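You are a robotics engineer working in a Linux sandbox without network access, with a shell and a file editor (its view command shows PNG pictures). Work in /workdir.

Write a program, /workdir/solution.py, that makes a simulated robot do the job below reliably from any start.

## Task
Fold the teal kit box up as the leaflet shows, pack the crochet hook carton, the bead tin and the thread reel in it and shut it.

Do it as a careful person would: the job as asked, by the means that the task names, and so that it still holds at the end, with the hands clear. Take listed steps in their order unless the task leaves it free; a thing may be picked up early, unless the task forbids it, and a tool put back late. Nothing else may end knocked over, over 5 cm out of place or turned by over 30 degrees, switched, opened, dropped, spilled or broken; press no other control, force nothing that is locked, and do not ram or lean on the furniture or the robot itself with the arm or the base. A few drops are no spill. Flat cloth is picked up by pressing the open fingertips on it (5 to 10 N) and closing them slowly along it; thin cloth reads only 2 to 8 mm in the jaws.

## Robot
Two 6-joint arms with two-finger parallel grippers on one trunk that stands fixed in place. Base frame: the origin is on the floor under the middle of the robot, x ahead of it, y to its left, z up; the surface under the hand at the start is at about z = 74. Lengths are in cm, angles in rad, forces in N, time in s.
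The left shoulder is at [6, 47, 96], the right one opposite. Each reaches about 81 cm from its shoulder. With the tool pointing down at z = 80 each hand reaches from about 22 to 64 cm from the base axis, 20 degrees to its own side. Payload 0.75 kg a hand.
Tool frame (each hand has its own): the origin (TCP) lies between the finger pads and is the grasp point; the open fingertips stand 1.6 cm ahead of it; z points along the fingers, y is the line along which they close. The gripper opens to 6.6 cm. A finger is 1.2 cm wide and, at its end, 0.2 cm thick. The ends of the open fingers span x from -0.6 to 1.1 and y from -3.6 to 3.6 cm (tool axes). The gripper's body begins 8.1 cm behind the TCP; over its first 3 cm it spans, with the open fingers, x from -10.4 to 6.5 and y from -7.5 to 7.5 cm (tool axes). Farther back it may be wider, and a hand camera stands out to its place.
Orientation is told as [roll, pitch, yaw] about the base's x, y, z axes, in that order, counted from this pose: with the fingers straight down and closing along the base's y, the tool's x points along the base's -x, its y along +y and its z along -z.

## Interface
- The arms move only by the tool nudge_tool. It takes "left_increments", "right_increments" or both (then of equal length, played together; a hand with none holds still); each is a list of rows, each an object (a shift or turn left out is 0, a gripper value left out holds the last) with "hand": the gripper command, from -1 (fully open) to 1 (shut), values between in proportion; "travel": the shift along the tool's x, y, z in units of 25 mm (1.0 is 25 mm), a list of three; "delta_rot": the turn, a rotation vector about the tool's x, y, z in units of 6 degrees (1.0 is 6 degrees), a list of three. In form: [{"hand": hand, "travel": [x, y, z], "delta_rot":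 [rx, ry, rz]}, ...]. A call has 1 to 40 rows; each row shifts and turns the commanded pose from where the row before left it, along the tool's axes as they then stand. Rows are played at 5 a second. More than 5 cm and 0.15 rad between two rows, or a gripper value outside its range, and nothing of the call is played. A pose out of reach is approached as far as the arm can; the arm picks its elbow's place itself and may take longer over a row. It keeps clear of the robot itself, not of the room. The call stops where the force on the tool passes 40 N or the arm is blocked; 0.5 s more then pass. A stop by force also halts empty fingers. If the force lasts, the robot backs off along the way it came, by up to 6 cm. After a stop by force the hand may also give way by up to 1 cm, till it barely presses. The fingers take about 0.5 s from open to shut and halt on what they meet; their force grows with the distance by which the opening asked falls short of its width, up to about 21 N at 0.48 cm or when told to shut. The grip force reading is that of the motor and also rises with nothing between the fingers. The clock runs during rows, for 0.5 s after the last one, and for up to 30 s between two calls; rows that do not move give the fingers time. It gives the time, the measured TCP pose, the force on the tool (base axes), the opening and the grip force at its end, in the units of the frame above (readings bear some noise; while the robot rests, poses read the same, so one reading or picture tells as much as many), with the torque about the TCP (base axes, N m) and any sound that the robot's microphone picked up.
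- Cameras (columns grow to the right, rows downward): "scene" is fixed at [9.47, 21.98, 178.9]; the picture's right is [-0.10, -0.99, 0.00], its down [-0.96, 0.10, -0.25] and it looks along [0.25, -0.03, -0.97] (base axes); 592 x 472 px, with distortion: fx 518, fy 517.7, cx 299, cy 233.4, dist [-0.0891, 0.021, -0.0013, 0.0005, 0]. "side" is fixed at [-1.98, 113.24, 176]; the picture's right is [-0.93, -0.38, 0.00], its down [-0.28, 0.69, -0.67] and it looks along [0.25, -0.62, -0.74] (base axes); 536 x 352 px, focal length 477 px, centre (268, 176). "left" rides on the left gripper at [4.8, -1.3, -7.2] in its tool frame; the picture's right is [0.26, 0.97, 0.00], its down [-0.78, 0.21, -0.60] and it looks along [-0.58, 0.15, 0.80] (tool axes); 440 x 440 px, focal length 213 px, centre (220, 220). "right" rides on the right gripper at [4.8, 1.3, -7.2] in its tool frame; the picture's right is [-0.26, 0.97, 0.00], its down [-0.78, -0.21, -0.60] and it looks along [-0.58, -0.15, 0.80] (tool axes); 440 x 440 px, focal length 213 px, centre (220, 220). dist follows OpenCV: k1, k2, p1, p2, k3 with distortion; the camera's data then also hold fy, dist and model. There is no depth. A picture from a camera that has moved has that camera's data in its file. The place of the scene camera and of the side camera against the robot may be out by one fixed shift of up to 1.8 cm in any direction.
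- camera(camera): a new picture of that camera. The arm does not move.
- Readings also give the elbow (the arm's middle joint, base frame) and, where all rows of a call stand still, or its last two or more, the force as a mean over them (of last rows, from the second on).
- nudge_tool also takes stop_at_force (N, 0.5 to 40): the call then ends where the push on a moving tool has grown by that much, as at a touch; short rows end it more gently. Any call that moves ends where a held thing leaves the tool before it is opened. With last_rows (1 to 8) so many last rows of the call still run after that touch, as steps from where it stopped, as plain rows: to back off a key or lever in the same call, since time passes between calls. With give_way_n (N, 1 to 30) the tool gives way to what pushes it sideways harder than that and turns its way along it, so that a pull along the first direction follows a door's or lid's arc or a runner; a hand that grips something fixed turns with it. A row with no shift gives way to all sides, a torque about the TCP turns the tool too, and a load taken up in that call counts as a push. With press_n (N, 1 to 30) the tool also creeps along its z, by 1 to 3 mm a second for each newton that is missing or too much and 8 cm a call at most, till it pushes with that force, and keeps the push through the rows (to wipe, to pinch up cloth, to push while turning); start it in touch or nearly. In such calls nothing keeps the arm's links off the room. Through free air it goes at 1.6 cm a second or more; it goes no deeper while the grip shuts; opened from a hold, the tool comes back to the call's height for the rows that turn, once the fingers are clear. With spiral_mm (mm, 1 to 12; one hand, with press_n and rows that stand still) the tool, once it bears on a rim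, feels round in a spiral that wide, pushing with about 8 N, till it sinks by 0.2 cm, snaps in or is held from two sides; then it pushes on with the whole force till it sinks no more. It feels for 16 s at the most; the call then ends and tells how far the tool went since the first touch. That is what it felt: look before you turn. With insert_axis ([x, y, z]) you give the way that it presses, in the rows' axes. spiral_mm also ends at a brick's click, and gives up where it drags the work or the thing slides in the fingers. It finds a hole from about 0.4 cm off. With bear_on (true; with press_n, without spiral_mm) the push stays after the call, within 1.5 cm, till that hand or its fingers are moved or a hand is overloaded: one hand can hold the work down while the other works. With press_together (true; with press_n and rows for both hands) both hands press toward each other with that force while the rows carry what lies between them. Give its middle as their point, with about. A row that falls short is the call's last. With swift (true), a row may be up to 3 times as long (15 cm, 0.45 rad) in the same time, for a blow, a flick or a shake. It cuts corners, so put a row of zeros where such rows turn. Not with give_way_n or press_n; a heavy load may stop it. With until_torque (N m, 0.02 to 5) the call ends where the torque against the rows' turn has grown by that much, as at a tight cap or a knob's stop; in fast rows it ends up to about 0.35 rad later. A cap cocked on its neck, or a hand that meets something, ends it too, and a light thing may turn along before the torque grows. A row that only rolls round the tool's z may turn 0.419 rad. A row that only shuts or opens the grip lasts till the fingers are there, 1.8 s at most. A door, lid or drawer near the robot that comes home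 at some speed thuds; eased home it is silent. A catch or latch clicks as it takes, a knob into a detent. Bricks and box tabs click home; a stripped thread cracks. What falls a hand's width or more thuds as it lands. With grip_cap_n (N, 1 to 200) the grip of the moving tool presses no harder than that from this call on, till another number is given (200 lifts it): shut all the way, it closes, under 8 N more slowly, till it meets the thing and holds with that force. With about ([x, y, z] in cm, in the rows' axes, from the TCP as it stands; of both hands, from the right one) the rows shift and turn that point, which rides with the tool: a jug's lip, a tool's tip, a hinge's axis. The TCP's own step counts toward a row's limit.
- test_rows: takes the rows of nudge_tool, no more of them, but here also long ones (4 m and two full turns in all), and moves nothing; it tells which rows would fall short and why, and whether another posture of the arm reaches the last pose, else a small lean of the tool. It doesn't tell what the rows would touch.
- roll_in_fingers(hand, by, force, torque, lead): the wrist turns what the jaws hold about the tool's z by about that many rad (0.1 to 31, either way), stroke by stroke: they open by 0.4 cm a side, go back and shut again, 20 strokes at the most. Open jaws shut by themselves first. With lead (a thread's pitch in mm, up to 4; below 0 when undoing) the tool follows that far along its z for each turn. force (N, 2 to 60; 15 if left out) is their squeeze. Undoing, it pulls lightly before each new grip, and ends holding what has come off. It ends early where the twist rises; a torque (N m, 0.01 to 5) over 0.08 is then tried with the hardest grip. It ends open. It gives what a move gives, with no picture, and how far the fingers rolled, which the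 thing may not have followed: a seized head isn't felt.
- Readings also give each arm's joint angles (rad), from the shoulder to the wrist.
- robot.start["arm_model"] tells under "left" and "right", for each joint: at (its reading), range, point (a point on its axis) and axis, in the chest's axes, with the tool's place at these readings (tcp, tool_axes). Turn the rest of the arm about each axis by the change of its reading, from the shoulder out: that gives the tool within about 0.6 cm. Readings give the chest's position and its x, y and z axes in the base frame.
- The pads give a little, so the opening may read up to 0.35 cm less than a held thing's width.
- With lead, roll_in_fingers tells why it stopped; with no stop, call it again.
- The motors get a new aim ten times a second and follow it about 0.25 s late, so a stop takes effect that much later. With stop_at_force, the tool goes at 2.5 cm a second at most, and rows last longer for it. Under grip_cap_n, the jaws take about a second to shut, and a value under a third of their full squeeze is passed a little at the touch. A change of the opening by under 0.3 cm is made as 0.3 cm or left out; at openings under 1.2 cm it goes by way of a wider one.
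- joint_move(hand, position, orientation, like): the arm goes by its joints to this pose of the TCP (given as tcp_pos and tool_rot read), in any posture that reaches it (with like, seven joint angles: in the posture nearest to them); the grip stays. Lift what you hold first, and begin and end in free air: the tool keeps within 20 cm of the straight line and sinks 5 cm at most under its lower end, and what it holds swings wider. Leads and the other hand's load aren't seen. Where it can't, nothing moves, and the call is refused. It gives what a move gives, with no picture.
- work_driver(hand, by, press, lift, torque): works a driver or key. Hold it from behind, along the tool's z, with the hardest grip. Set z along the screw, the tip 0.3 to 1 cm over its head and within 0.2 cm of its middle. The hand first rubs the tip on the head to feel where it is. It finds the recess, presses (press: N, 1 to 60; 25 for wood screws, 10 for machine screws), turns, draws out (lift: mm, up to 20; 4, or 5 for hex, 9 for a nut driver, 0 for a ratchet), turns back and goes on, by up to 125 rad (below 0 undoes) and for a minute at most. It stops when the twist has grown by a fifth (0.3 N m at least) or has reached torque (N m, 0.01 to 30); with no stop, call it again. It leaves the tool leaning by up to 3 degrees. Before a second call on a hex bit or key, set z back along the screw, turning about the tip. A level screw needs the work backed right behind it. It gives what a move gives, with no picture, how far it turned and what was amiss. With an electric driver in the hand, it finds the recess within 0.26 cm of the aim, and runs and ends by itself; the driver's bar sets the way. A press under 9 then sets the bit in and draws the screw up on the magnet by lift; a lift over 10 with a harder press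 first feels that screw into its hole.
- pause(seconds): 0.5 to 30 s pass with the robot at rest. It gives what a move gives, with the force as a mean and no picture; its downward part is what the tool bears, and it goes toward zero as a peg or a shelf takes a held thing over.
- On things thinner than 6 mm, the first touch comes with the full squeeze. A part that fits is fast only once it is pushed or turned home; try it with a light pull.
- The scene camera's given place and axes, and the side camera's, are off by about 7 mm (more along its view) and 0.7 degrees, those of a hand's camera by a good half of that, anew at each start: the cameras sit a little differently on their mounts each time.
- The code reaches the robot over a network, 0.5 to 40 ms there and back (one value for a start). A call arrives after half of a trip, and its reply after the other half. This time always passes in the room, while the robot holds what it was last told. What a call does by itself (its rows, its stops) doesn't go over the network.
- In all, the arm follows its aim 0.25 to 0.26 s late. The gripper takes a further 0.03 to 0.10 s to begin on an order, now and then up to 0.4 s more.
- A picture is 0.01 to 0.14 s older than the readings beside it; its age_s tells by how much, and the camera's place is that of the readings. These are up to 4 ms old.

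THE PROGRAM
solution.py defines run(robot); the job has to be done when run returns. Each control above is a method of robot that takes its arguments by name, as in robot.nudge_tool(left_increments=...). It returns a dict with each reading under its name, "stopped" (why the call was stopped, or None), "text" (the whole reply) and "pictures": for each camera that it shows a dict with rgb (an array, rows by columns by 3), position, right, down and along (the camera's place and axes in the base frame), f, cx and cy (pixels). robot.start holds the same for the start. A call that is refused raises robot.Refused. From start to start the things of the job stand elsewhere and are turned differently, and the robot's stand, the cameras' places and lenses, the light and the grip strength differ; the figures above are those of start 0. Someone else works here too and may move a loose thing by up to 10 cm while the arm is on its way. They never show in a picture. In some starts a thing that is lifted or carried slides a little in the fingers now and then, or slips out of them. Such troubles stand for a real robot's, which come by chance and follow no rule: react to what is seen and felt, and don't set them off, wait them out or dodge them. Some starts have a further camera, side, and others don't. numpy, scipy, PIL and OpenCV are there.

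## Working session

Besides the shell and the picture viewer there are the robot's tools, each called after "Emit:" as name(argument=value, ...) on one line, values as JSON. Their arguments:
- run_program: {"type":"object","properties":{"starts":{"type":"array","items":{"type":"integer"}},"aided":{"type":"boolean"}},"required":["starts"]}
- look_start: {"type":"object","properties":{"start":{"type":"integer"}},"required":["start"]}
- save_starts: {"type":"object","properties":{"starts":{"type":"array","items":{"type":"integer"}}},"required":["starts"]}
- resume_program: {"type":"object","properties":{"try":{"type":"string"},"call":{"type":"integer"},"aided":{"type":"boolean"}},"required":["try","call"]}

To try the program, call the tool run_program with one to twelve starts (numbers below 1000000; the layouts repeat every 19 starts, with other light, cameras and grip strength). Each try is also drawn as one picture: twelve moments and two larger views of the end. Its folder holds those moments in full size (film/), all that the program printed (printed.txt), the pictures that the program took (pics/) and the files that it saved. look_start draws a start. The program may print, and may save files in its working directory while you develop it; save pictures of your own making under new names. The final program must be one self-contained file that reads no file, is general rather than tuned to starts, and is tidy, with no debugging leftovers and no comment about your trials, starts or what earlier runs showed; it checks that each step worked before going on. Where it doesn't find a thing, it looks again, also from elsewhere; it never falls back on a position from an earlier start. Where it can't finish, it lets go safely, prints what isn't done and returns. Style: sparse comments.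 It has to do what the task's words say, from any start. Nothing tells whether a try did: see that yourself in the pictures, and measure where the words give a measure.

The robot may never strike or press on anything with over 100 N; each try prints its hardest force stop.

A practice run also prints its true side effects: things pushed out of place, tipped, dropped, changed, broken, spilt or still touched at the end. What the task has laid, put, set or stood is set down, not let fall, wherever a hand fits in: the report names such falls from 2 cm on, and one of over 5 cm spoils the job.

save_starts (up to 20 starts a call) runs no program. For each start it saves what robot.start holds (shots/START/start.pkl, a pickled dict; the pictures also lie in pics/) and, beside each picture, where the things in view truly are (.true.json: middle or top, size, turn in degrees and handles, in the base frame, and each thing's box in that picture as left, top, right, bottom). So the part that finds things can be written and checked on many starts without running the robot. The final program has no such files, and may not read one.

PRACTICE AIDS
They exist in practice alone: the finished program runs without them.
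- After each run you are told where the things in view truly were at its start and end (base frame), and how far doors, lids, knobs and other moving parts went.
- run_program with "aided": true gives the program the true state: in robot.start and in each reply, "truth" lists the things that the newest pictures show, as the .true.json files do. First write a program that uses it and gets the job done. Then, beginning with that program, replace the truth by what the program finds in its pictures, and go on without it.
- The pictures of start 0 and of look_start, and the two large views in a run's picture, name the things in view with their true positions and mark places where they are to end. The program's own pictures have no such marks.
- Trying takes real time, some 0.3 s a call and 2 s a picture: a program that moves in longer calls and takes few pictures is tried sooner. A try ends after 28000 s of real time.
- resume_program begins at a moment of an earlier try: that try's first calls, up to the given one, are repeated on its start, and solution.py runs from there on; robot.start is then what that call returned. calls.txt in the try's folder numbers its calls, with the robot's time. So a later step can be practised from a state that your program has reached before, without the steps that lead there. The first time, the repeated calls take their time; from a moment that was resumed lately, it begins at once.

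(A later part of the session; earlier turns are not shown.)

```bash
cd /workdir && cat dev.py | head -150; cat x_drop.py
```

```text
# ================================================================ dev layer
import pickle, traceback, glob, time
DEV = dict(resume=None, first=0, last=99, verbose=0)
#OPTS
NAMES={'left side':'near side','right side':'far side','left front ear':'near front ear','right front ear':'far front ear','left back ear':'near back ear','right back ear':'far back ear','front wall':'front','wall top':'top','inner wall':'inner','back wall':'back','lid':'lid','lid flap':'flap','left lid wing':'near wing','right lid wing':'far wing','crochet hook carton':'carton','bead tin':'tin','thread reel':'reel','box':'box'}
def short(k): return {'flap':'fl','front':'fw','back':'bw','inner':'iw'}.get(k) or ''.join(w[0] for w in k.split())
class Spy:
    def __init__(s,robot): s.r=robot; s.start=robot.start; s.Refused=robot.Refused; s.n=0; s.log=[]; s.T={}; s.text=[]; s.job=None; s.tag=''; s.misses=[]; s.looks=[]; s.bias=np.zeros(3); s.take(robot.start)
    def take(s,r):
        for t in r.get('truth') or []:
            k=t['name'].replace('teal kit box ','').replace('teal kit ','')
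            if k in NAMES: s.T[NAMES[k]]=dict(t,n=s.n)
        e=dict(r,n=s.n,tag=s.tag); e.pop('pictures',None); s.log.append(e)
    def say(s,*a): s.text.append('%3d '%s.n+' '.join(map(str,a)))
    def angles(s,fresh=False):
        if 'box' not in s.T: return ''
        b=s.T['box']; return ' '.join('%s=%.0f'%(short(k),s.T[k]['now']) for k in FOLDS if k in s.T and abs(s.T[k]['now'])>.5 and (not fresh or s.T[k]['n']==s.n))+' box %s %s t%s'%(b['centre'],b['yaw'],b['tilt'])
    def nudge_tool(s,**k):
        s.n+=1
        try: r=s.r.nudge_tool(**k)
        except s.Refused as e: s.say('REFUSED',e); raise
        s.take(r); H=s.job.hands; keep=H.reading; H.reading=r; out=''
        for a in SHOULDER:
            if a+'_increments' in k:
                tip=about(UP,-s.job.box['yaw'])@(H.tip(a)-s.job.box.point(0,0)); out+=' %s%d (%.2f %.2f %.2f) g%.2f/%.0f F%s'%(a[0].upper(),len(k[a+'_increments']),*tip,r[a+'_finger_gap'],r[a+'_gripper_force'],np.round(r[a+'_contact_force']).astype(int).tolist())
        H.reading=keep
        extra=[l[:110] for l in r['text'].split('\n') if not l.startswith(('left_','right_','chest','time_s','left joints','right joints','stops so far'))]
        s.say('  .',s.tag,out,s.angles(1),*(['>>']+extra if extra else [])); return r
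    def camera(s,camera):
        s.n+=1; r=s.r.camera(camera=camera); s.take(r)
        s.log[-1].update(camera=camera,data={k:v for k,v in r['pictures'][camera].items() if k!='rgb'},state=s.job.box.state.copy(),balls=[b for a in SHOULDER if a!=camera for b in arm_balls(s.job.hands.pose(a),vec(*s.job.hands.reading[a+'_elbow']),a)],open=camera in SHOULDER and s.job.hands.gap(camera)>6.1,joints=s.job.hands.joints(camera) if camera in SHOULDER else None); return r
    def pause(s,seconds): s.n+=1; r=s.r.pause(seconds=seconds); s.take(r); return r
def traced(cls,name):
    f=getattr(cls,name)
    def g(self,*a,**k):
        old=SPY.tag; SPY.tag=name
        if name not in ('travel','stow'): SPY.say(name,*[np.round(x,1).tolist() if isinstance(x,np.ndarray) else x for x in a if isinstance(x,(str,int,float,np.ndarray,Spot))])
        try: return f(self,*a,**k)
        except Setback as e:
            if not getattr(e,'said',0): SPY.say('SETBACK',name,e); e.said=1; SPY.trouble.append('%d %s: %s'%(SPY.n,name,e))
            raise
        finally: SPY.tag=old
    setattr(cls,name,g)
for c,names in ((Hands,'travel'),(Bench,'slide_box carry find_things drag_blank'),(Folder,'lever_up overbend twist_ear crease_front roll_front_over press_home sweep_ear bear_on_front hold_down bring_lid_over tuck_flap press_lid')):
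    for n in names.split():
        if hasattr(c,n): traced(c,n)
_observe=Tracker.observe; _misfit=Fit.misfit; _trim=Hands.trim
def misfit(self): SPY.quality=q=_misfit(self); return q
def trim(self,hand):
    p,a=self.pose(hand),self.aim[hand]; e=p.p-a.p; r=np.degrees(np.linalg.norm(turn_of(p.R@a.R.T))); SPY.misses.append((SPY.n,hand,*e,r))
    if np.linalg.norm(e)>.6 or r>1.5: SPY.say('  MISS',hand,e.round(2),'%.1f'%r)
    _trim(self,hand)
def observe(self,*pictures):
    loose=[k for k in FOLDS if self.spread(k)>1.8]; SPY.quality=(9,9,9); before=self.state.copy(),self.P.copy(); ok=_observe(self,*pictures); T=SPY.T; e=''; fix=[]
    SPY.looks.append(dict(n=SPY.n,before=before,ok=ok,pictures=[p.number for p in pictures]))
    if 'box' in T:
        true=vec(*T['box']['centre'][:2],T['box']['yaw']); d=self.state[:3]-true
        if self.P[-1,-1]>0: SPY.bias=d*(1,1,0)
        d=d-SPY.bias; e='d(%.2f %.2f %.1f) '%tuple(d)
        if self.P[-1,-1]==0 and DEV.get('net'):
            if np.hypot(*d[:2])>.7 or abs(d[2])>2.5: fix.append('pose')
            fix+=[k for k in FOLDS if k in T and T[k]['n']>SPY.n-4 and self.spread(k)<4.5 and abs(T[k]['now']-self[k])>(16 if 'ear' in k or k in('top','inner') else 9)]
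    SPY.say('  SEE' if ok else '  BLIND',''.join(p.camera[0] for p in pictures),'q%.2f %.2f %.0f'%tuple(SPY.quality),'c%.0f'%self.cost,'(%.1f %.1f %.0f)'%(self['x'],self['y'],self['yaw']),e+' '.join('%s %.0f~%.0f%s'%(short(k),self[k],self.spread(k),'[%.0f]'%T[k]['now'] if k in T else '') for k in loose),'NET '+' '.join(map(short,fix)) if fix and ok else '')
    if fix and ok:
        SPY.trouble.append('%d net %s'%(SPY.n,','.join(map(short,fix))))
        for k,v in zip(('x','y','yaw'),true+SPY.bias): self.expect(k,v,.2)
        for k in fix:
            if k!='pose': self.expect(k,T[k]['now'],1)
    return ok
_picture=Hands.picture
def picture(self,camera): p=_picture(self,camera); p.number=SPY.n; return p
Tracker.observe,Fit.misfit,Hands.trim,Hands.picture=observe,misfit,trim,picture
_note=Bench.note_things
def note(self,picture,names=KINDS,*a):
    shown=_note(self,picture,names,*a); SPY.say('  THINGS',picture.camera[0],*['%s %s h%.0f %s'%(n,self.things[n].xy.round(1),self.things[n].heading,(self.things[n].xy-SPY.T[n]['centre'][:2]).round(1) if n in SPY.T else '') if n in shown else n+' UNSEEN' for n in names]); return shown
Bench.note_things=note
_attempt=Job.attempt
def attempt(self,step):
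    k=[s for _,s in self.STEPS].index(step); H=self.hands; H.robot=None
    SPY.marks[k]=SPY.n,pickle.dumps((self.box.state,self.box.P,self.box.mounts,{n:tuple(s) for n,s in self.things.items()},{a:tuple(w) for a,w in H.command.items()},{a:tuple(w) for a,w in H.aim.items()},H.load,H.lag,H.clear,{k:v for k,v in H.reading.items() if k!='pictures'},SPY.T,SPY.bias)); H.robot=SPY
    if k>DEV['last']: raise KeyboardInterrupt
    SPY.say('==',k,self.STEPS[k][0]); n=SPY.n
    try: return _attempt(self,step)
    finally: SPY.say('-- calls',SPY.n-n,SPY.angles()); SPY.summary.append('%d@%d'%(k,n))
Job.attempt=attempt
def run(robot):
    global SPY
    SPY=Spy(robot); SPY.marks={}; SPY.summary=[]; SPY.trouble=[]; job=SPY.job=Job.__new__(Job); t0=time.time()
    if DEV['resume']:
        H=job.hands=Hands.__new__(Hands); B=job.box=Tracker(); H.robot,H.tracker,H.pressing,H.heard=SPY,B,{},''
        found=[(np.abs(np.array(pickle.loads(b)[9]['left_tcp_pos']+pickle.loads(b)[9]['right_tcp_pos'])-np.r_[robot.start['left_tcp_pos'],robot.start['right_tcp_pos']]).sum()+abs(pickle.loads(b)[9]['time_s']-robot.start['time_s'])/20,k,n,b,f) for f in glob.glob('/workdir/runs/%s/marks.pkl'%DEV['resume']) for k,(n,b) in pickle.load(open(f,'rb')).items() if k==DEV['first']]
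        err,_,SPY.n,blob,f=min(found); print('resumed',f.split('/')[-2],'%.2f'%err)
        B.state,B.P,B.mounts,things,cmd,aim,H.load,H.lag,H.clear,H.reading,SPY.T,SPY.bias=pickle.loads(blob)
        job.things={n:Spot(*s) for n,s in things.items()}; H.command={a:Way(*w) for a,w in cmd.items()}; H.aim={a:Way(*w) for a,w in aim.items()}
    else: job.__init__(SPY)
    try: job.work(DEV['first'])
    except KeyboardInterrupt: pass
    except Exception: print(traceback.format_exc()[-900:])
    finally:
        open('trace.txt','w').write('\n'.join(SPY.text)+'\n'); pickle.dump(SPY.log,open('log.pkl','wb')); pickle.dump(SPY.marks,open('marks.pkl','wb')); pickle.dump((SPY.looks,SPY.misses),open('looks.pkl','wb'))
        print(' '.join(SPY.summary),'calls',SPY.n,'%.0fs'%(time.time()-t0)); print('; '.join(SPY.trouble)[:500]); print(SPY.angles())
_mv=Hands.move
def mv(self,hand,*way,**o):
    if SPY.tag=='carry' and o.get('tries')==1:
        if not hasattr(SPY,'plan'):
            rs=np.random.RandomState(int(abs(SPY.start['left_tcp_pos'][0]*100+SPY.start['right_tcp_pos'][1]*1000)))
            SPY.plan={(False,rs.randint(2)):rs.uniform(.1,.9),(True,rs.randint(3)):rs.uniform(.3,1)}; SPY.count={True:0,False:0}
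        packing=SPY.job.box['front']>60; k=SPY.count[packing]; SPY.count[packing]+=1
        if (packing,k) in SPY.plan:
            path=in_steps(self.aim,{hand:way},1,7)[hand]; share=SPY.plan[packing,k]
            _mv(self,hand,*path[:max(1,int(len(path)*share))],turn=7)
            here=self.aim[hand]; _mv(self,hand,here._replace(gap=OPEN),here,here); _mv(self,hand,here._replace(gap=0),here)
            self.picture('scene'); self.picture(hand)
            SPY.say('DROP',k,'%.2f'%share,[(n,SPY.T[n]['centre'],SPY.T[n].get('tilt')) for n in KINDS if n in SPY.T]); SPY.trouble.append('%d DROP'%SPY.n)
            return False
    return _mv(self,hand,*way,**o)
Hands.move=mv
```

```bash
cd /workdir && cat src/e_hands.py
```

```text
# ---------------------------------------------------------------- moving the arms

def tool_axes(angles):
    return Rotation.from_euler('xyz', angles).as_matrix() @ np.diag([-1.0, 1, -1])


def pieces(start, end, step, turn):
    return int(np.ceil(max(1e-3, np.linalg.norm(end.p - start.p) / step, np.linalg.norm(end.force - start.force) / 4,
                           np.degrees(np.linalg.norm(turn_of(start.R.T @ end.R))) / turn) - 1e-6))


def blend(start, end, share):
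    return Way(start.p + (end.p - start.p) * share, start.R @ turned(turn_of(start.R.T @ end.R) * share),
               start.gap if end.gap is None else end.gap, start.force + (end.force - start.force) * share)


def in_steps(starts, ways, step, turn):
    """Cuts the hands' ways into equally many short steps."""
    paths = {hand: [starts[hand]] for hand in ways}
    for k in range(max(map(len, ways.values()))):
        legs = {hand: (paths[hand][-1], way[min(k, len(way) - 1)]) for hand, way in ways.items()}
        n = max(pieces(*leg, step, turn) for leg in legs.values())
        for hand, leg in legs.items():
            paths[hand] += [blend(*leg, (i + 1) / n) for i in range(n)]
    return {hand: path[1:] for hand, path in paths.items()}


def row(start, end):
    values = {'travel': (start.R.T @ (end.p - start.p) / 2.5).tolist(),
              'delta_rot': (np.degrees(turn_of(start.R.T @ end.R)) / 6).tolist()}
    return values if end.gap is None else {**values, 'hand': float(np.clip(1 - 2 * end.gap / OPEN, -1, 1))}


def raised(hand, way, height):
    """The waypoint lifted to a height over the table and drawn in to where the arm reaches."""
    p = vec(*way.p[:2], max(way.p[2], TABLE + height))
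    while np.linalg.norm(p - TOOL * way.R[:, 2] - SHOULDER[hand]) > 58:
        p = p + .5 * unit((SHOULDER[hand] - p + TOOL * way.R[:, 2]) * FLAT)
    return Way(p, way.R, way.gap)


def swing(hand, start, end):
    """A straight way on which the wrist turns joint by joint, so never through a limit."""
    first, last = inverse(hand, start.p, start.R), inverse(hand, end.p, end.R)
    if first is None or last is None:
        raise Setback(f'a place is beyond the {hand} arm')
    shares = np.linspace(0, 1, int(np.abs(last - first).max() / .3) + 2)[1:-1]
    way = [Way(start.p + (end.p - start.p) * k, forward(hand, first + (last - first) * k)[1], end.gap) for k in shares]
    return [raised(hand, pose, 0) for pose in way] + [end]


def arm_balls(pose, elbow, hand):
    """Balls that cover an arm, as (centre, radius)."""
    gripper = [(.3, y, z, r) for y, z, r in ((-3.6, .3, 1.8), (0, 0, 2), (3.6, .3, 1.8), (-4, -3.5, 2.9), (0, -4, 3), (4, -3.5, 2.9),
                                           (-5.8, -8, 3.3), (0, -8.5, 5), (5.8, -8, 3.3), (0, -13, 5.2), (0, -17, 5.2))]
    balls = [(pose.p + pose.R @ ball[:3], ball[3]) for ball in gripper + [(-7.5, 0, -11.5, 4.5), (5, 0, -8, 3.2)]]
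    links = np.vstack([np.linspace(pose.p - TOOL * pose.R[:, 2], elbow, 8), np.linspace(elbow, SHOULDER[hand], 6)])
    return balls + list(zip(links, np.linspace(5, 8, len(links))))


class Hands:
    """Moves the hands through true poses, allowing for the joints' offsets, friction and give."""

    def __init__(self, robot, tracker):
        self.robot, self.tracker, self.reading = robot, tracker, robot.start
        self.command, self.aim, self.load, self.lag = {}, {}, {}, {}
        self.pressing, self.clear, self.heard = {}, {}, ''
        for hand in SHOULDER:
            self.resync(hand)

    def read(self, hand):
        return Way(vec(*self.reading[hand + '_tcp_pos']), tool_axes(self.reading[hand + '_tool_rot']))

    def joints(self, hand):
        return inverse(hand, *self.read(hand)[:2])

    def pose(self, hand):
        return Way(*forward(hand, self.joints(hand) + self.tracker.offsets(hand)))

    def tip(self, hand, y=0.0, x=.25):
        pose = self.pose(hand)
        return pose.p + pose.R @ vec(x, y, 1.6)

    def gap(self, hand):
        return self.reading[hand + '_finger_gap']

    def resync(self, hand):
        self.command[hand], self.aim[hand] = self.read(hand), self.pose(hand)
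        self.load[hand], self.lag[hand] = self.joints(hand), np.zeros(6)

    def trim(self, hand):
        """Corrects the record of the command, which every stop upsets, by where the free hand has come to rest."""
        pose, aim, command = self.pose(hand), self.aim[hand], self.command[hand]
        self.command[hand] = Way(command.p + pose.p - aim.p, pose.R @ aim.R.T @ command.R)

    def commanded(self, hand, way):
        """The pose to command next so that the hand arrives at a waypoint."""
        q = inverse(hand, way.p, way.R)
        if q is None or q[1] > 1.23 or not .1 < q[4] < 2.2 or abs(q[5]) > 3.05:
            raise Setback(f'a place is beyond the {hand} arm')
        q = q - self.tracker.offsets(hand)
        load = q + wind_up(hand, q, way.force)
        self.lag[hand] = np.clip(self.lag[hand] - 8 * wrap(load - self.load[hand]), *friction_band(q))
        self.load[hand] = load
        return Way(*forward(hand, load - self.lag[hand]), way.gap)

    def play(self, paths, options):
        """Plays the steps. Returns the number of the step at which the robot stopped, or None."""
        rows, owners, commands = {hand: [] for hand in paths}, [], dict(self.command)
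        for k in range(len(next(iter(paths.values())))):
            aims = {hand: [self.commanded(hand, path[k])] for hand, path in paths.items()}
            for hand, steps in in_steps(commands, aims, 4.9, 8.3).items():
                rows[hand] += [row(a, b) for a, b in zip([commands[hand]] + steps, steps)]
                commands[hand] = steps[-1]._replace(gap=None)
            owners += [k] * len(steps)
        for first in range(0, len(owners), 40):
            calls = {hand + '_increments': its[first:first + 40] for hand, its in rows.items()}
            self.reading = self.robot.nudge_tool(**calls, **options)
            text = self.reading['text']
            self.heard += ' '.join(re.findall(r'heard: (.*)', text))
            stop = re.search(r'stopped in row (\d+)', text) or re.search(r'out of reach.*?row (\d+)', text)
            if stop or self.reading['stopped']:
                for hand in SHOULDER if self.reading['stopped'] else paths:
                    self.resync(hand)
                return owners[min(first + int(stop[1] if stop else 1), len(owners)) - 1]
        self.command = commands
        self.aim.update({hand: path[-1]._replace(gap=None) for hand, path in paths.items()})
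        return None

    def go(self, ways, step=2.0, turn=4.6, cap=None, tries=3):
        """Moves each hand along its way, and takes the way up again after a stop. Returns whether it got to the end."""
        options = {} if cap is None else {'grip_cap_n': cap}
        for hand, way in ways.items():
            self.pressing.pop(hand, None)
            if way[-1].force.any():
                self.pressing[hand] = way[-1]
        for _ in range(tries):
            slack = {hand: [way] for hand, way in self.pressing.items() if not self.aim[hand].force.any()}
            paths = in_steps(self.aim, {**slack, **ways}, step, turn)
            stop = self.play(paths, options)
            if stop is None:
                return True
            ways, options = {hand: paths[hand][stop:] for hand in ways}, {}
        return False

    def move(self, hand, *way, **options):
        return self.go({hand: way}, **options)

    def approach(self, hand, *way, cap=None, tries=2):
        """Moves quickly through free air."""
        if not self.move(hand, *way, way[-1], step=4, turn=7.4, cap=cap, tries=tries):
            raise Setback(f'the {hand} arm was held up')
        self.trim(hand)

    def travel(self, hand, *way, height=8):
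        """Goes to a way's start over the top of everything on the table, and then along it."""
        height = max(height, self.tracker.height() + 4.5)
        start, end = raised(hand, self.aim[hand], height), raised(hand, way[0], height)
        self.approach(hand, start, *swing(hand, start, end), *way, cap=200)

    def park(self, hand, pose):
        if pieces(self.aim[hand], pose, 2.5, 8) > 1 or self.gap(hand) < OPEN - .5:
            self.travel(hand, pose, height=14)

    def stow(self, hand):
        p = SHOULDER[hand] * (0, .95, 0) + vec(29, 0, 98)
        self.park(hand, Way(p, leaning(hand, p, 0), OPEN))

    def picture(self, camera):
        data = self.robot.camera(camera=camera)['pictures'][camera]
        picture = Picture(camera, data, self.joints(camera) if camera in SHOULDER else None)
        for hand in SHOULDER:
            if hand != camera:
                picture.hide(arm_balls(self.pose(hand), vec(*self.reading[hand + '_elbow']), hand), *self.tracker.eye(picture))
            elif self.gap(hand) > OPEN - .5:
                picture.known *= self.clear.get(hand, 1)
        return picture


class Crease:
    """A fold line as one hand works on it. Places are (out, h): across the line and up from the table."""

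    def __init__(self, hand, origin, outward, pitch=0, sign=None):
        self.hand, self.origin, self.outward, self.pitch = hand, origin, outward, pitch
        along = cross(UP, outward)
        self.along = along * np.sign(along @ (SHOULDER[hand] - origin))
        self.sign = sign or np.sign(cross(UP, origin - SHOULDER[hand]) @ outward)
        self.corner = .25 if not pitch else .8 if self.axes(0)[2, 0] < 0 else -.3

    def axes(self, roll):
        """Tool axes with the jaws across the line and the hand rolled inward."""
        body = cos(self.pitch) * (UP * cos(roll) - self.outward * sin(roll)) + sin(self.pitch) * self.along
        return frame(-body, self.sign * (self.outward * cos(roll) + UP * sin(roll)))

    def middle(self, place, roll, gap=None, force=(0, 0), y=0.0):
        return tip_at(self.origin + self.outward * place[0] + UP * place[1], self.axes(roll), gap,
                      self.outward * force[0] + UP * force[1], self.sign * y, self.corner)

    def inner(self, place, roll, span, force=(0, 0), squeeze=0.0):
        return self.middle(place, roll, span - squeeze, force, -span / 2)

    def outer(self, place, roll, span):
        return self.middle(place, roll, span, y=span / 2)

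    def tip(self, hands, side):
        """Where the inner (-1) or the outer (1) fingertip is."""
        offset = hands.tip(self.hand, side * self.sign * hands.gap(self.hand) / 2, self.corner) - self.origin
        return vec(offset @ self.outward, offset[2])

    def roll(self, hands):
        return np.degrees(np.arcsin(self.sign * hands.pose(self.hand).R[2, 1]))
```

```bash
cd /workdir && awk '/== 11/,0' runs/066_start76/trace.txt | grep -v "\. travel" | cut -c1-170 | head -50; echo ------; awk '/== 11/,0' runs/066_start78/trace.txt | grep -v "\. travel" | cut -c1-170 | head -110
```

```text
585 == 11 pack the things
587   MISS right [ 0.19 -0.49 -0.41] 1.5
589   SEE sr q0.01 0.01 1 c199 (39.1 -2.4 -0) d(0.49 -0.10 0.8) bw 14~2[16] l 6~3[5] 
590   THINGS r tin UNSEEN reel UNSEEN carton UNSEEN
590 carry right tin Spot(xy=array([35.26508829, -4.39296472]), heading=-0.23310662749948435)
590 find_things
591   MISS right [ 0.04  0.39 -0.49] 1.1
592   THINGS s tin [23.6  1.3] h153 [-0.3 -0.1]
592 find_things
593   THINGS s tin [23.6  1.3] h153 [-0.3 -0.1]
593 SETBACK carry the tin cannot be seen from close by
594   .   L3 (-10.68 46.90 22.29) g6.60/0 F[8, -1, 2] fw=90 t=95 iw=84 bw=16 l=5 fl=78 nw=91 nfe=90 fw=96 ffe=90 box [39.2, -2.5, 74.1] -1.0 t0
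595   .   R3 (-10.18 -41.91 21.60) g6.60/0 F[1, 0, 6] fw=90 t=95 iw=84 bw=16 l=5 fl=78 nw=91 nfe=90 fw=96 ffe=90 box [39.2, -2.5, 74.1] -1.0 t0
598   SEE sr q0.01 0.01 0 c197 (39.1 -2.4 -0) d(0.50 -0.08 0.8) l 6~1[5] 
599   THINGS r tin UNSEEN reel UNSEEN carton UNSEEN
599 carry right tin Spot(xy=array([35.27459917, -4.3704426 ]), heading=-0.23769902746688992)
599 find_things
601   THINGS s tin [23.6  1.3] h153 [-0.3 -0.1]
601 find_things
602   THINGS s tin [23.6  1.3] h153 [-0.3 -0.1]
602 SETBACK carry the tin cannot be seen from close by
603   .   L3 (-10.96 46.96 22.15) g6.60/0 F[8, -2, 2] fw=90 t=95 iw=84 bw=16 l=5 fl=78 nw=91 nfe=90 fw=96 ffe=90 box [39.2, -2.5, 74.1] -1.0 t0
604   .   R3 (-10.13 -42.16 21.90) g6.60/0 F[0, 2, 6] fw=90 t=95 iw=84 bw=16 l=5 fl=78 nw=91 nfe=90 fw=96 ffe=90 box [39.2, -2.5, 74.1] -1.0 t0
607   SEE sr q0.01 0.01 0 c195 (39.1 -2.4 -0) d(0.49 -0.10 0.8)  
608   THINGS r tin UNSEEN reel UNSEEN carton UNSEEN
608 carry right tin Spot(xy=array([35.26268536, -4.39385126]), heading=-0.23955717729968534)
608 find_things
609   MISS right [-0.3   0.5  -0.51] 0.8
610   THINGS s tin [23.6  1.3] h153 [-0.3 -0.1]
610 find_things
611   THINGS s tin [23.6  1.3] h153 [-0.3 -0.1]
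611 SETBACK carry the tin cannot be seen from close by
612   .   L3 (-11.10 47.00 21.96) g6.60/0 F[9, -3, 3] fw=90 t=95 iw=84 bw=16 l=5 fl=78 nw=91 nfe=90 fw=96 ffe=90 box [39.2, -2.5, 74.1] -1.0 t0
613   .   R3 (-10.43 -41.78 21.86) g6.60/0 F[7, 2, 1] fw=90 t=95 iw=84 bw=16 l=5 fl=78 nw=91 nfe=90 fw=96 ffe=90 box [39.2, -2.5, 74.1] -1.0 t0
614   MISS right [ 0.25 -0.52 -0.24] 0.8
616   SEE sr q0.01 0.01 0 c194 (39.1 -2.4 -0) d(0.48 -0.09 0.7)  
617   THINGS r tin UNSEEN reel UNSEEN carton UNSEEN
617 carry right tin Spot(xy=array([35.25390563, -4.3821983 ]), heading=-0.2769962715654373)
617 find_things
619   THINGS s tin [23.6  1.3] h153 [-0.3 -0.1]
619 find_things
620   THINGS s tin [23.6  1.3] h153 [-0.3 -0.1]
620 SETBACK carry the tin cannot be seen from close by
621   .   L3 (-11.25 47.00 21.70) g6.60/0 F[9, -2, 3] fw=90 t=95 iw=84 bw=16 l=5 fl=78 nw=91 nfe=90 fw=96 ffe=90 box [39.2, -2.5, 74.1] -1.0 t0
622   .   R3 (-10.28 -42.18 22.14) g6.60/0 F[7, 2, 2] fw=90 t=95 iw=84 bw=16 l=5 fl=78 nw=91 nfe=90 fw=96 ffe=90 box [39.2, -2.5, 74.1] -1.0 t0
623   MISS right [ 0.16 -0.2  -0.6 ] 1.1
625   SEE sr q0.01 0.01 1 c199 (39.1 -2.4 -0) d(0.47 -0.10 0.8)  
626   THINGS r tin UNSEEN reel UNSEEN carton UNSEEN
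626 carry right tin Spot(xy=array([35.25034799, -4.39650093]), heading=-0.17958213750024132)
626 find_things
------
575 == 11 pack the things
577   MISS right [ 0.3   0.11 -0.59] 1.1
579   SEE sr q0.02 0.02 1 c489 (38.8 -1.1 -1) d(-0.03 0.05 0.4) l 5~1[8] 
580   THINGS r tin UNSEEN reel UNSEEN carton UNSEEN
580 carry right tin Spot(xy=array([34.97235487, -3.04033321]), heading=-0.6054901289792534)
582   THINGS r tin [ 35.9 -28.2] h180 [-1.1  0. ]
584   . carry  R3 (-2.60 -27.12 0.68) g6.60/0 F[3, 1, 6] fw=90 t=95 iw=84 l=8 fl=79 ns=90 nw=95 nfe=90 nbe=88 fs=90 ffe=90 box [40.0, -1.1, 74.1] -1.0 t0
585   . carry  R1 (-2.64 -27.04 0.53) g4.78/10 F[0, 0, 4] fw=90 t=95 iw=84 l=8 fl=79 ns=90 nw=95 nfe=90 nbe=88 fs=90 ffe=90 box [40.0, -1.1, 74.1] -1.0 t0
586   . carry  R23 (-3.87 -1.84 2.99) g4.78/10 F[3, 2, 4] fw=90 t=95 iw=84 bw=14 ns=90 nw=95 nfe=90 nbe=88 fs=90 ffe=90 fbe=90 box [40.0, -1.1, 74.1] -1.0 t0
587   . carry  R4 (-3.94 -2.11 0.71) g4.78/10 F[-4, -5, 7] fw=90 t=95 iw=84 bw=14 ns=90 nw=95 nfe=90 nbe=88 fs=90 ffe=90 fbe=90 box [40.0, -1.1, 74.1] -1.0 t0
588   . carry  R1 (-3.88 -2.03 0.55) g5.88/0 F[1, 2, 4] fw=90 t=95 iw=84 bw=14 l=8 ns=90 nfe=90 nbe=88 fs=90 ffe=90 fbe=90 box [39.6, -0.9, 74.1] -2.0 t0
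589   . carry  R5 (-3.91 -1.98 7.50) g5.88/0 F[-1, -2, -7] fw=90 t=95 iw=84 bw=14 ns=90 nw=95 nfe=90 nbe=88 fs=90 ffe=90 fbe=90 box [39.6, -0.9, 74.1] -2.0 t0
592   SEE sr q0.02 0.01 1 c473 (38.4 -0.9 -2) d(-0.01 -0.00 0.5)  
593   THINGS r tin [34.6 -3. ] h45 [-1.2  0.1] reel UNSEEN carton UNSEEN
593 carry right reel Spot(xy=array([42.15567753, -3.23372565]), heading=-1.5226457154565158)
595   THINGS r reel [ 58.2 -24.1] h180 [-1.   0.2]
597   . carry  R3 (20.52 -22.59 0.93) g6.18/0 F[-5, -3, 5] fw=90 t=95 iw=84 l=8 fl=79 nw=95 nfe=90 fs=90 fw=91 ffe=90 fbe=90 box [39.6, -0.9, 74.1] -2.0 t0
598   . carry  R1 (20.58 -22.40 0.96) g4.09/10 F[-6, -3, 4] fw=90 t=95 iw=84 l=8 fl=79 nw=95 nfe=90 fs=90 fw=91 ffe=90 fbe=90 box [39.6, -0.9, 74.1] -2.0 t0
599   . carry  R23 (3.65 -2.80 3.06) g4.09/10 F[-9, -13, 4] fw=90 t=95 iw=84 bw=14 l=8 ns=90 nfe=90 nbe=88 fs=90 fw=91 ffe=90 fbe=90 box [39.6, -0.9, 74.1] -2.0 t0
599   MISS right [-0.17 -0.56 -0.45] 1.3
600   . carry  R4 (3.88 -1.76 1.62) g4.09/10 F[-9, -16, 5] fw=90 t=95 iw=84 bw=14 l=8 ns=90 nfe=90 nbe=88 fs=90 fw=91 ffe=90 fbe=90 box [39.6, -0.9, 74.1] -2.0 t0
601   . carry  R1 (3.91 -1.61 1.61) g5.19/0 F[-4, -6, 3] fw=90 t=95 iw=84 bw=14 l=8 ns=90 nfe=90 nbe=88 fs=90 fw=91 ffe=90 fbe=90 box [39.6, -0.9, 74.1] -2.0 t0
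602   . carry  R5 (3.76 -1.73 8.30) g5.19/0 F[7, 12, -6] fw=90 t=95 iw=84 bw=14 l=8 ns=90 nfe=90 nbe=88 fs=90 fw=91 ffe=90 fbe=90 box [39.6, -0.9, 74.1] -2.0 t0
605   SEE sr q0.02 0.01 0 c474 (38.4 -0.9 -2) d(-0.04 0.04 0.4)  
606   THINGS r tin [34.6 -3. ] h56 [-1.2  0.1] reel [42.1 -2.6] h90 [-1.1  0.1] carton UNSEEN
606 carry right carton Spot(xy=array([38.48209042,  2.60493001]), heading=-1.630826960950769)
608   THINGS r carton [ 51.  -22.3] h92 [-0.9  0.3]
610   . carry  R3 (13.07 -21.24 0.74) g4.59/0 F[2, 0, 4] fw=90 t=95 iw=84 fl=79 ns=90 nw=95 nfe=90 fs=90 ffe=90 fbe=90 box [39.6, -0.9, 74.1] -2.0 t0
611   . carry  R1 (13.07 -21.11 0.55) g2.52/9 F[4, 1, 4] fw=90 t=95 iw=84 fl=79 ns=90 nw=95 nfe=90 fs=90 ffe=90 fbe=90 box [39.6, -0.9, 74.1] -2.0 t0
612   . carry  R21 (7.78 -12.51 7.80) g2.51/10 F[-12, -10, 0] fw=90 t=95 iw=84 bw=14 fl=79 ns=90 nfe=90 nbe=88 fs=90 ffe=90 fbe=90 box [39.6, -0.9, 74.1] -2.0 t0
613   . carry  R3 (7.76 -12.46 7.89) g6.59/0 F[-10, -9, 2] fw=90 t=95 iw=84 bw=14 fl=79 ns=90 nfe=90 nbe=88 fs=90 ffe=90 fbe=90 box [39.6, -0.9, 74.1] -2.0 t0
614   . carry  R2 (7.82 -12.42 7.88) g0.00/0 F[-2, -2, 2] fw=90 t=95 iw=84 bw=14 fl=79 ns=90 nfe=90 nbe=88 fs=90 ffe=90 fbe=90 box [39.6, -0.9, 74.1] -2.0 t0
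616 DROP 2 0.43 [('tin', [35.8, -3.1, 75.1], 0), ('reel', [43.2, -2.7, 75.1], 0), ('carton', [47.0, -13.9, 75.3], 90)]
617   . carry  R1 (7.82 -12.43 7.87) g3.60/0 F[-3, -3, 2] fw=90 t=95 iw=84 bw=14 fl=79 ns=90 nfe=90 nbe=88 fs=90 ffe=90 fbe=90 box [39.6, -0.9, 74.1] -2.0 t0
618   . carry  R1 (7.82 -12.42 7.86) g3.60/0 F[-2, -2, 2] fw=90 t=95 iw=84 bw=14 fl=79 ns=90 nfe=90 nbe=88 fs=90 ffe=90 fbe=90 box [39.6, -0.9, 74.1] -2.0 t0
618 SETBACK carry the carton did not stay in the grip
619   .   L3 (-11.14 45.49 22.40) g6.60/0 F[10, -1, 1] fw=90 t=95 iw=84 bw=14 fl=79 ns=90 nfe=90 nbe=88 fs=90 ffe=90 fbe=90 box [39.6, -0.9, 74.1] -2.0 t0
620   .   R3 (7.40 -12.60 8.48) g5.10/0 F[-1, -1, -7] fw=90 t=95 iw=84 bw=14 fl=79 ns=90 nfe=90 nbe=88 fs=90 ffe=90 fbe=90 box [39.6, -0.9, 74.1] -2.0 t0
623   SEE sr q0.02 0.02 1 c478 (38.4 -0.9 -2) d(-0.04 0.02 0.4)  
624   THINGS r tin [34.6 -3. ] h180 [-1.2  0.1] reel [42.1 -2.7] h135 [-1.1  0. ] carton [ 46.3 -13.8] h54 [-0.7  0.1]
624 carry right carton Spot(xy=array([38.47845752,  2.58670514]), heading=-1.6430682166878081)
626   THINGS r carton [ 46.2 -13.3] h55 [-0.8  0.6]
628   . carry  R3 (8.08 -12.19 0.37) g4.60/0 F[-3, -1, 5] fw=90 t=95 iw=84 bw=14 fl=79 ns=90 nfe=90 nbe=88 fs=90 ffe=90 fbe=90 box [39.6, -0.9, 74.1] -2.0 t0
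629   . carry  R1 (8.07 -12.16 0.24) g1.62/10 F[-8, -6, 4] fw=90 t=95 iw=84 bw=14 fl=79 ns=90 nfe=90 nbe=88 fs=90 ffe=90 fbe=90 box [39.6, -0.9, 74.1] -2.0 t0
630   . carry  R1 (7.98 -12.02 0.25) g3.62/0 F[-1, -1, 4] fw=90 t=95 iw=84 bw=14 fl=79 ns=90 nfe=90 nbe=88 fs=90 ffe=90 fbe=90 box [39.6, -0.9, 74.1] -2.0 t0
631   . carry  R5 (8.22 -12.14 7.17) g3.62/0 F[-2, -2, -8] fw=90 t=95 iw=84 bw=14 fl=79 ns=90 nfe=90 nbe=88 fs=90 ffe=90 fbe=90 box [39.6, -0.9, 74.1] -2.0 t0
631 SETBACK carry the carton did not stay in the grip
632   .   L3 (-11.46 45.49 22.23) g6.60/0 F[10, 0, 3] fw=90 t=95 iw=84 bw=14 fl=79 ns=90 nfe=90 nbe=88 fs=90 ffe=90 fbe=90 box [39.6, -0.9, 74.1] -2.0 t0
633   .   R3 (8.29 -12.14 8.08) g5.12/0 F[-1, -1, -7] fw=90 t=95 iw=84 bw=14 fl=79 ns=90 nfe=90 nbe=88 fs=90 ffe=90 fbe=90 box [39.6, -0.9, 74.1] -2.0 t0
636   SEE sr q0.02 0.01 0 c476 (38.4 -0.9 -2) d(-0.06 0.04 0.4)  
637   THINGS r tin [34.6 -2.9] h180 [-1.2  0.2] reel [42.1 -2.6] h90 [-1.1  0.1] carton [ 46.3 -13.7] h55 [-0.6  0.1]
637 carry right carton Spot(xy=array([38.46160985,  2.60343908]), heading=-1.5895862446634912)
639   THINGS r carton [ 46.2 -13.3] h55 [-0.7  0.5]
641   . carry  R3 (7.93 -12.44 0.48) g4.60/0 F[-7, -4, 5] fw=90 t=95 iw=84 bw=14 fl=79 ns=90 nfe=90 nbe=88 fs=90 ffe=90 fbe=90 box [39.6, -0.9, 74.1] -2.0 t0
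642   . carry  R1 (8.00 -12.42 0.50) g1.62/10 F[-5, -5, 4] fw=90 t=95 iw=84 bw=14 fl=79 ns=90 nfe=90 nbe=88 fs=90 ffe=90 fbe=90 box [39.6, -0.9, 74.1] -2.0 t0
643   . carry  R1 (8.01 -12.42 0.50) g3.62/0 F[-6, -4, 4] fw=90 t=95 iw=84 bw=14 fl=79 ns=90 nfe=90 nbe=88 fs=90 ffe=90 fbe=90 box [39.6, -0.9, 74.1] -2.0 t0
644   . carry  R5 (8.44 -12.29 7.35) g3.62/0 F[-1, -1, -7] fw=90 t=95 iw=84 bw=14 fl=79 ns=90 nfe=90 nbe=88 fs=90 ffe=90 fbe=90 box [39.6, -0.9, 74.1] -2.0 t0
644 SETBACK carry the carton did not stay in the grip
645   .   L3 (-11.55 45.39 22.03) g6.60/0 F[11, 0, 2] fw=90 t=95 iw=84 bw=14 fl=79 ns=90 nfe=90 nbe=88 fs=90 ffe=90 fbe=90 box [39.6, -0.9, 74.1] -2.0 t0
646   .   R3 (8.63 -12.37 8.22) g5.12/0 F[0, -1, -6] fw=90 t=95 iw=84 bw=14 fl=79 ns=90 nfe=90 nbe=88 fs=90 ffe=90 fbe=90 box [39.6, -0.9, 74.1] -2.0 t0
649   SEE sr q0.02 0.02 1 c479 (38.4 -0.9 -1) d(-0.01 0.02 0.6)  
650   THINGS r tin [34.6 -2.9] h180 [-1.2  0.2] reel [42.1 -2.6] h90 [-1.1  0.1] carton [ 46.4 -13.7] h55 [-0.6  0.1]
650 carry right carton Spot(xy=array([38.50336826,  2.58757494]), heading=-1.4239271704437533)
652   THINGS r carton [ 46.3 -13.4] h56 [-0.7  0.4]
654   . carry  R3 (8.33 -12.32 0.68) g4.60/0 F[0, 0, 6] fw=90 t=95 iw=84 bw=14 fl=79 ns=90 nfe=90 nbe=88 fs=90 ffe=90 fbe=90 box [39.6, -0.9, 74.1] -2.0 t0
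655   . carry  R1 (8.31 -12.27 0.55) g1.62/10 F[-2, -1, 4] fw=90 t=95 iw=84 bw=14 fl=79 ns=90 nfe=90 nbe=88 fs=90 ffe=90 fbe=90 box [39.6, -0.9, 74.1] -2.0 t0
656   . carry  R1 (8.21 -12.25 0.54) g3.62/0 F[-6, -4, 3] fw=90 t=95 iw=84 bw=14 fl=79 ns=90 nfe=90 nbe=88 fs=90 ffe=90 fbe=90 box [39.6, -0.9, 74.1] -2.0 t0
657   . carry  R5 (8.25 -12.40 7.30) g3.62/0 F[-2, -1, -8] fw=90 t=95 iw=84 bw=14 fl=79 ns=90 nfe=90 nbe=88 fs=90 ffe=90 fbe=90 box [39.6, -0.9, 74.1] -2.0 t0
657 SETBACK carry the carton did not stay in the grip
658   .   L3 (-11.63 45.30 21.83) g6.60/0 F[10, 0, 2] fw=90 t=95 iw=84 bw=14 fl=79 ns=90 nfe=90 nbe=88 fs=90 ffe=90 fbe=90 box [39.6, -0.9, 74.1] -2.0 t0
659   .   R3 (8.23 -12.46 8.40) g5.12/0 F[-1, 0, -8] fw=90 t=95 iw=84 bw=14 fl=79 ns=90 nfe=90 nbe=88 fs=90 ffe=90 fbe=90 box [39.6, -0.9, 74.1] -2.0 t0
662   SEE sr q0.02 0.01 0 c478 (38.4 -0.9 -1) d(-0.02 0.00 0.5)  
663   THINGS r tin [34.6 -3. ] h180 [-1.2  0.1] reel [42.1 -2.7] h45 [-1.1  0. ] carton [ 46.6 -13.9] h55 [-0.6  0. ]
663 carry right carton Spot(xy=array([38.49301888,  2.56962525]), heading=-1.4514964387328173)
665   THINGS r carton [ 46.5 -13.4] h56 [-0.7  0.5]
667   . carry  R3 (8.33 -12.44 0.19) g4.60/0 F[-10, -8, 6] fw=90 t=95 iw=84 bw=14 fl=79 ns=90 nfe=90 nbe=88 fs=90 ffe=90 fbe=90 box [39.6, -0.9, 74.1] -2.0 t0
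668   . carry  R1 (8.54 -12.09 0.25) g1.62/9 F[-1, 0, 4] fw=90 t=95 iw=84 bw=14 fl=79 ns=90 nfe=90 nbe=88 fs=90 ffe=90 fbe=90 box [39.6, -0.9, 74.1] -2.0 t0
669   . carry  R1 (8.61 -12.22 0.21) g3.62/0 F[-9, -7, 4] fw=90 t=95 iw=84 bw=14 fl=79 ns=90 nfe=90 nbe=88 fs=90 ffe=90 fbe=90 box [39.6, -0.9, 74.1] -2.0 t0
670   . carry  R5 (8.70 -11.94 7.32) g3.62/0 F[-2, -2, -8] fw=90 t=95 iw=84 bw=14 fl=79 ns=90 nfe=90 nbe=88 fs=90 ffe=90 fbe=90 box [39.6, -0.9, 74.1] -2.0 t0
670 SETBACK carry the carton did not stay in the grip
671   .   L3 (-11.78 45.20 21.65) g6.60/0 F[11, 1, 3] fw=90 t=95 iw=84 bw=14 fl=79 ns=90 nfe=90 nbe=88 fs=90 ffe=90 fbe=90 box [39.6, -0.9, 74.1] -2.0 t0
672   .   R3 (8.85 -11.41 8.20) g5.12/0 F[-1, -1, -7] fw=90 t=95 iw=84 bw=14 fl=79 ns=90 nfe=90 nbe=88 fs=90 ffe=90 fbe=90 box [39.6, -0.9, 74.1] -2.0 t0
675   SEE sr q0.02 0.01 1 c491 (38.4 -0.9 -2) d(-0.06 0.05 0.4)  
676   THINGS r tin [34.6 -3. ] h180 [-1.2  0.1] reel [42.1 -2.7] h45 [-1.1  0. ] carton [ 46.9 -13.8] h55 [-0.5  0.2]
676 carry right carton Spot(xy=array([38.45845087,  2.62161926]), heading=-1.5912633204634645)
678   THINGS r carton [ 46.7 -13.5] h55 [-0.7  0.5]
680   . carry  R3 (8.46 -12.52 0.19) g4.60/0 F[-10, -8, 5] fw=90 t=95 iw=84 bw=14 fl=79 ns=90 nfe=90 nbe=88 fs=90 ffe=90 fbe=90 box [39.6, -0.9, 74.1] -2.0 t0
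681   . carry  R1 (8.71 -12.36 0.25) g1.62/10 F[-3, -2, 4] fw=90 t=95 iw=84 bw=14 fl=79 ns=90 nfe=90 nbe=88 fs=90 ffe=90 fbe=90 box [39.6, -0.9, 74.1] -2.0 t0
682   . carry  R1 (8.75 -12.48 0.23) g3.62/0 F[-8, -6, 3] fw=90 t=95 iw=84 bw=14 fl=79 ns=90 nfe=90 nbe=88 fs=90 ffe=90 fbe=90 box [39.6, -0.9, 74.1] -2.0 t0
683   . carry  R5 (9.01 -12.22 7.17) g3.62/0 F[-1, -1, -6] fw=90 t=95 iw=84 bw=14 fl=79 ns=90 nfe=90 nbe=88 fs=90 ffe=90 fbe=90 box [39.6, -0.9, 74.1] -2.0 t0
683 SETBACK carry the carton did not stay in the grip
684   .   L3 (-11.94 44.97 21.49) g6.60/0 F[11, -1, 2] fw=90 t=95 iw=84 bw=14 fl=79 ns=90 nfe=90 nbe=88 fs=90 ffe=90 fbe=90 box [39.6, -0.9, 74.1] -2.0 t0
685   .   R3 (9.40 -11.90 8.37) g5.12/0 F[-1, -1, -6] fw=90 t=95 iw=84 bw=14 fl=79 ns=90 nfe=90 nbe=88 fs=90 ffe=90 fbe=90 box [39.6, -0.9, 74.1] -2.0 t0
688   SEE sr q0.02 0.01 1 c490 (38.4 -0.9 -2) d(-0.07 0.07 0.4)  
689   THINGS r tin [34.6 -2.9] h180 [-1.2  0.2] reel [42.1 -2.6] h27 [-1.1  0.1] carton [ 47.  -13.8] h55 [-0.5  0.2]
689 carry right carton Spot(xy=array([38.44945739,  2.63442186]), heading=-1.5665952659389548)
691   THINGS r carton [ 46.8 -13.6] h55 [-0.7  0.4]
693   . carry  R3 (8.68 -12.79 0.59) g4.60/0 F[-4, -4, 5] fw=90 t=95 iw=84 bw=14 fl=79 ns=90 nfe=90 nbe=88 fs=90 ffe=90 fbe=90 box [39.6, -0.9, 74.1] -2.0 t0
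694   . carry  R1 (8.74 -12.62 0.46) g1.62/10 F[0, 0, 3] fw=90 t=95 iw=84 bw=14 fl=79 ns=90 nfe=90 nbe=88 fs=90 ffe=90 fbe=90 box [39.6, -0.9, 74.1] -2.0 t0
695   . carry  R1 (8.67 -12.54 0.45) g3.62/0 F[0, 1, 3] fw=90 t=95 iw=84 bw=14 fl=79 ns=90 nfe=90 nbe=88 fs=90 ffe=90 fbe=90 box [39.6, -0.9, 74.1] -2.0 t0
696   . carry  R5 (8.65 -12.68 7.51) g3.62/0 F[-2, -1, -8] fw=90 t=95 iw=84 bw=14 fl=79 ns=90 nfe=90 nbe=88 fs=90 ffe=90 fbe=90 box [39.6, -0.9, 74.1] -2.0 t0
696 SETBACK carry the carton did not stay in the grip
697   .   L3 (-12.07 44.82 21.35) g6.60/0 F[10, -1, 3] fw=90 t=95 iw=84 bw=14 fl=79 ns=90 nfe=90 nbe=88 fs=90 ffe=90 fbe=90 box [39.6, -0.9, 74.1] -2.0 t0
698   .   R3 (8.62 -12.80 8.54) g5.12/0 F[-2, -1, -8] fw=90 t=95 iw=84 bw=14 fl=79 ns=90 nfe=90 nbe=88 fs=90 ffe=90 fbe=90 box [39.6, -0.9, 74.1] -2.0 t0
701   SEE sr q0.02 0.01 0 c474 (38.4 -0.9 -2) d(-0.02 0.04 0.5)  
702   THINGS r tin [34.6 -3.1] h180 [-1.2  0. ] reel [42.1 -2.7] h90 [-1.1  0. ] carton [ 47.  -14.2] h54 [-0.7 -0. ]
702 carry right carton Spot(xy=array([38.49567143,  2.60902818]), heading=-1.536090479359207)
704   THINGS r carton [ 47.  -13.7] h54 [-0.7  0.5]
706   . carry  R3 (9.12 -12.46 0.52) g4.60/0 F[2, 2, 4] fw=90 t=95 iw=84 bw=14 fl=79 ns=90 nfe=90 nbe=88 fs=90 ffe=90 fbe=90 box [39.6, -0.9, 74.1] -2.0 t0
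707   . carry  R1 (9.03 -12.49 0.27) g1.62/10 F[-2, 0, 4] fw=90 t=95 iw=84 bw=14 fl=79 ns=90 nfe=90 nbe=88 fs=90 ffe=90 fbe=90 box [39.6, -0.9, 74.1] -2.0 t0
```

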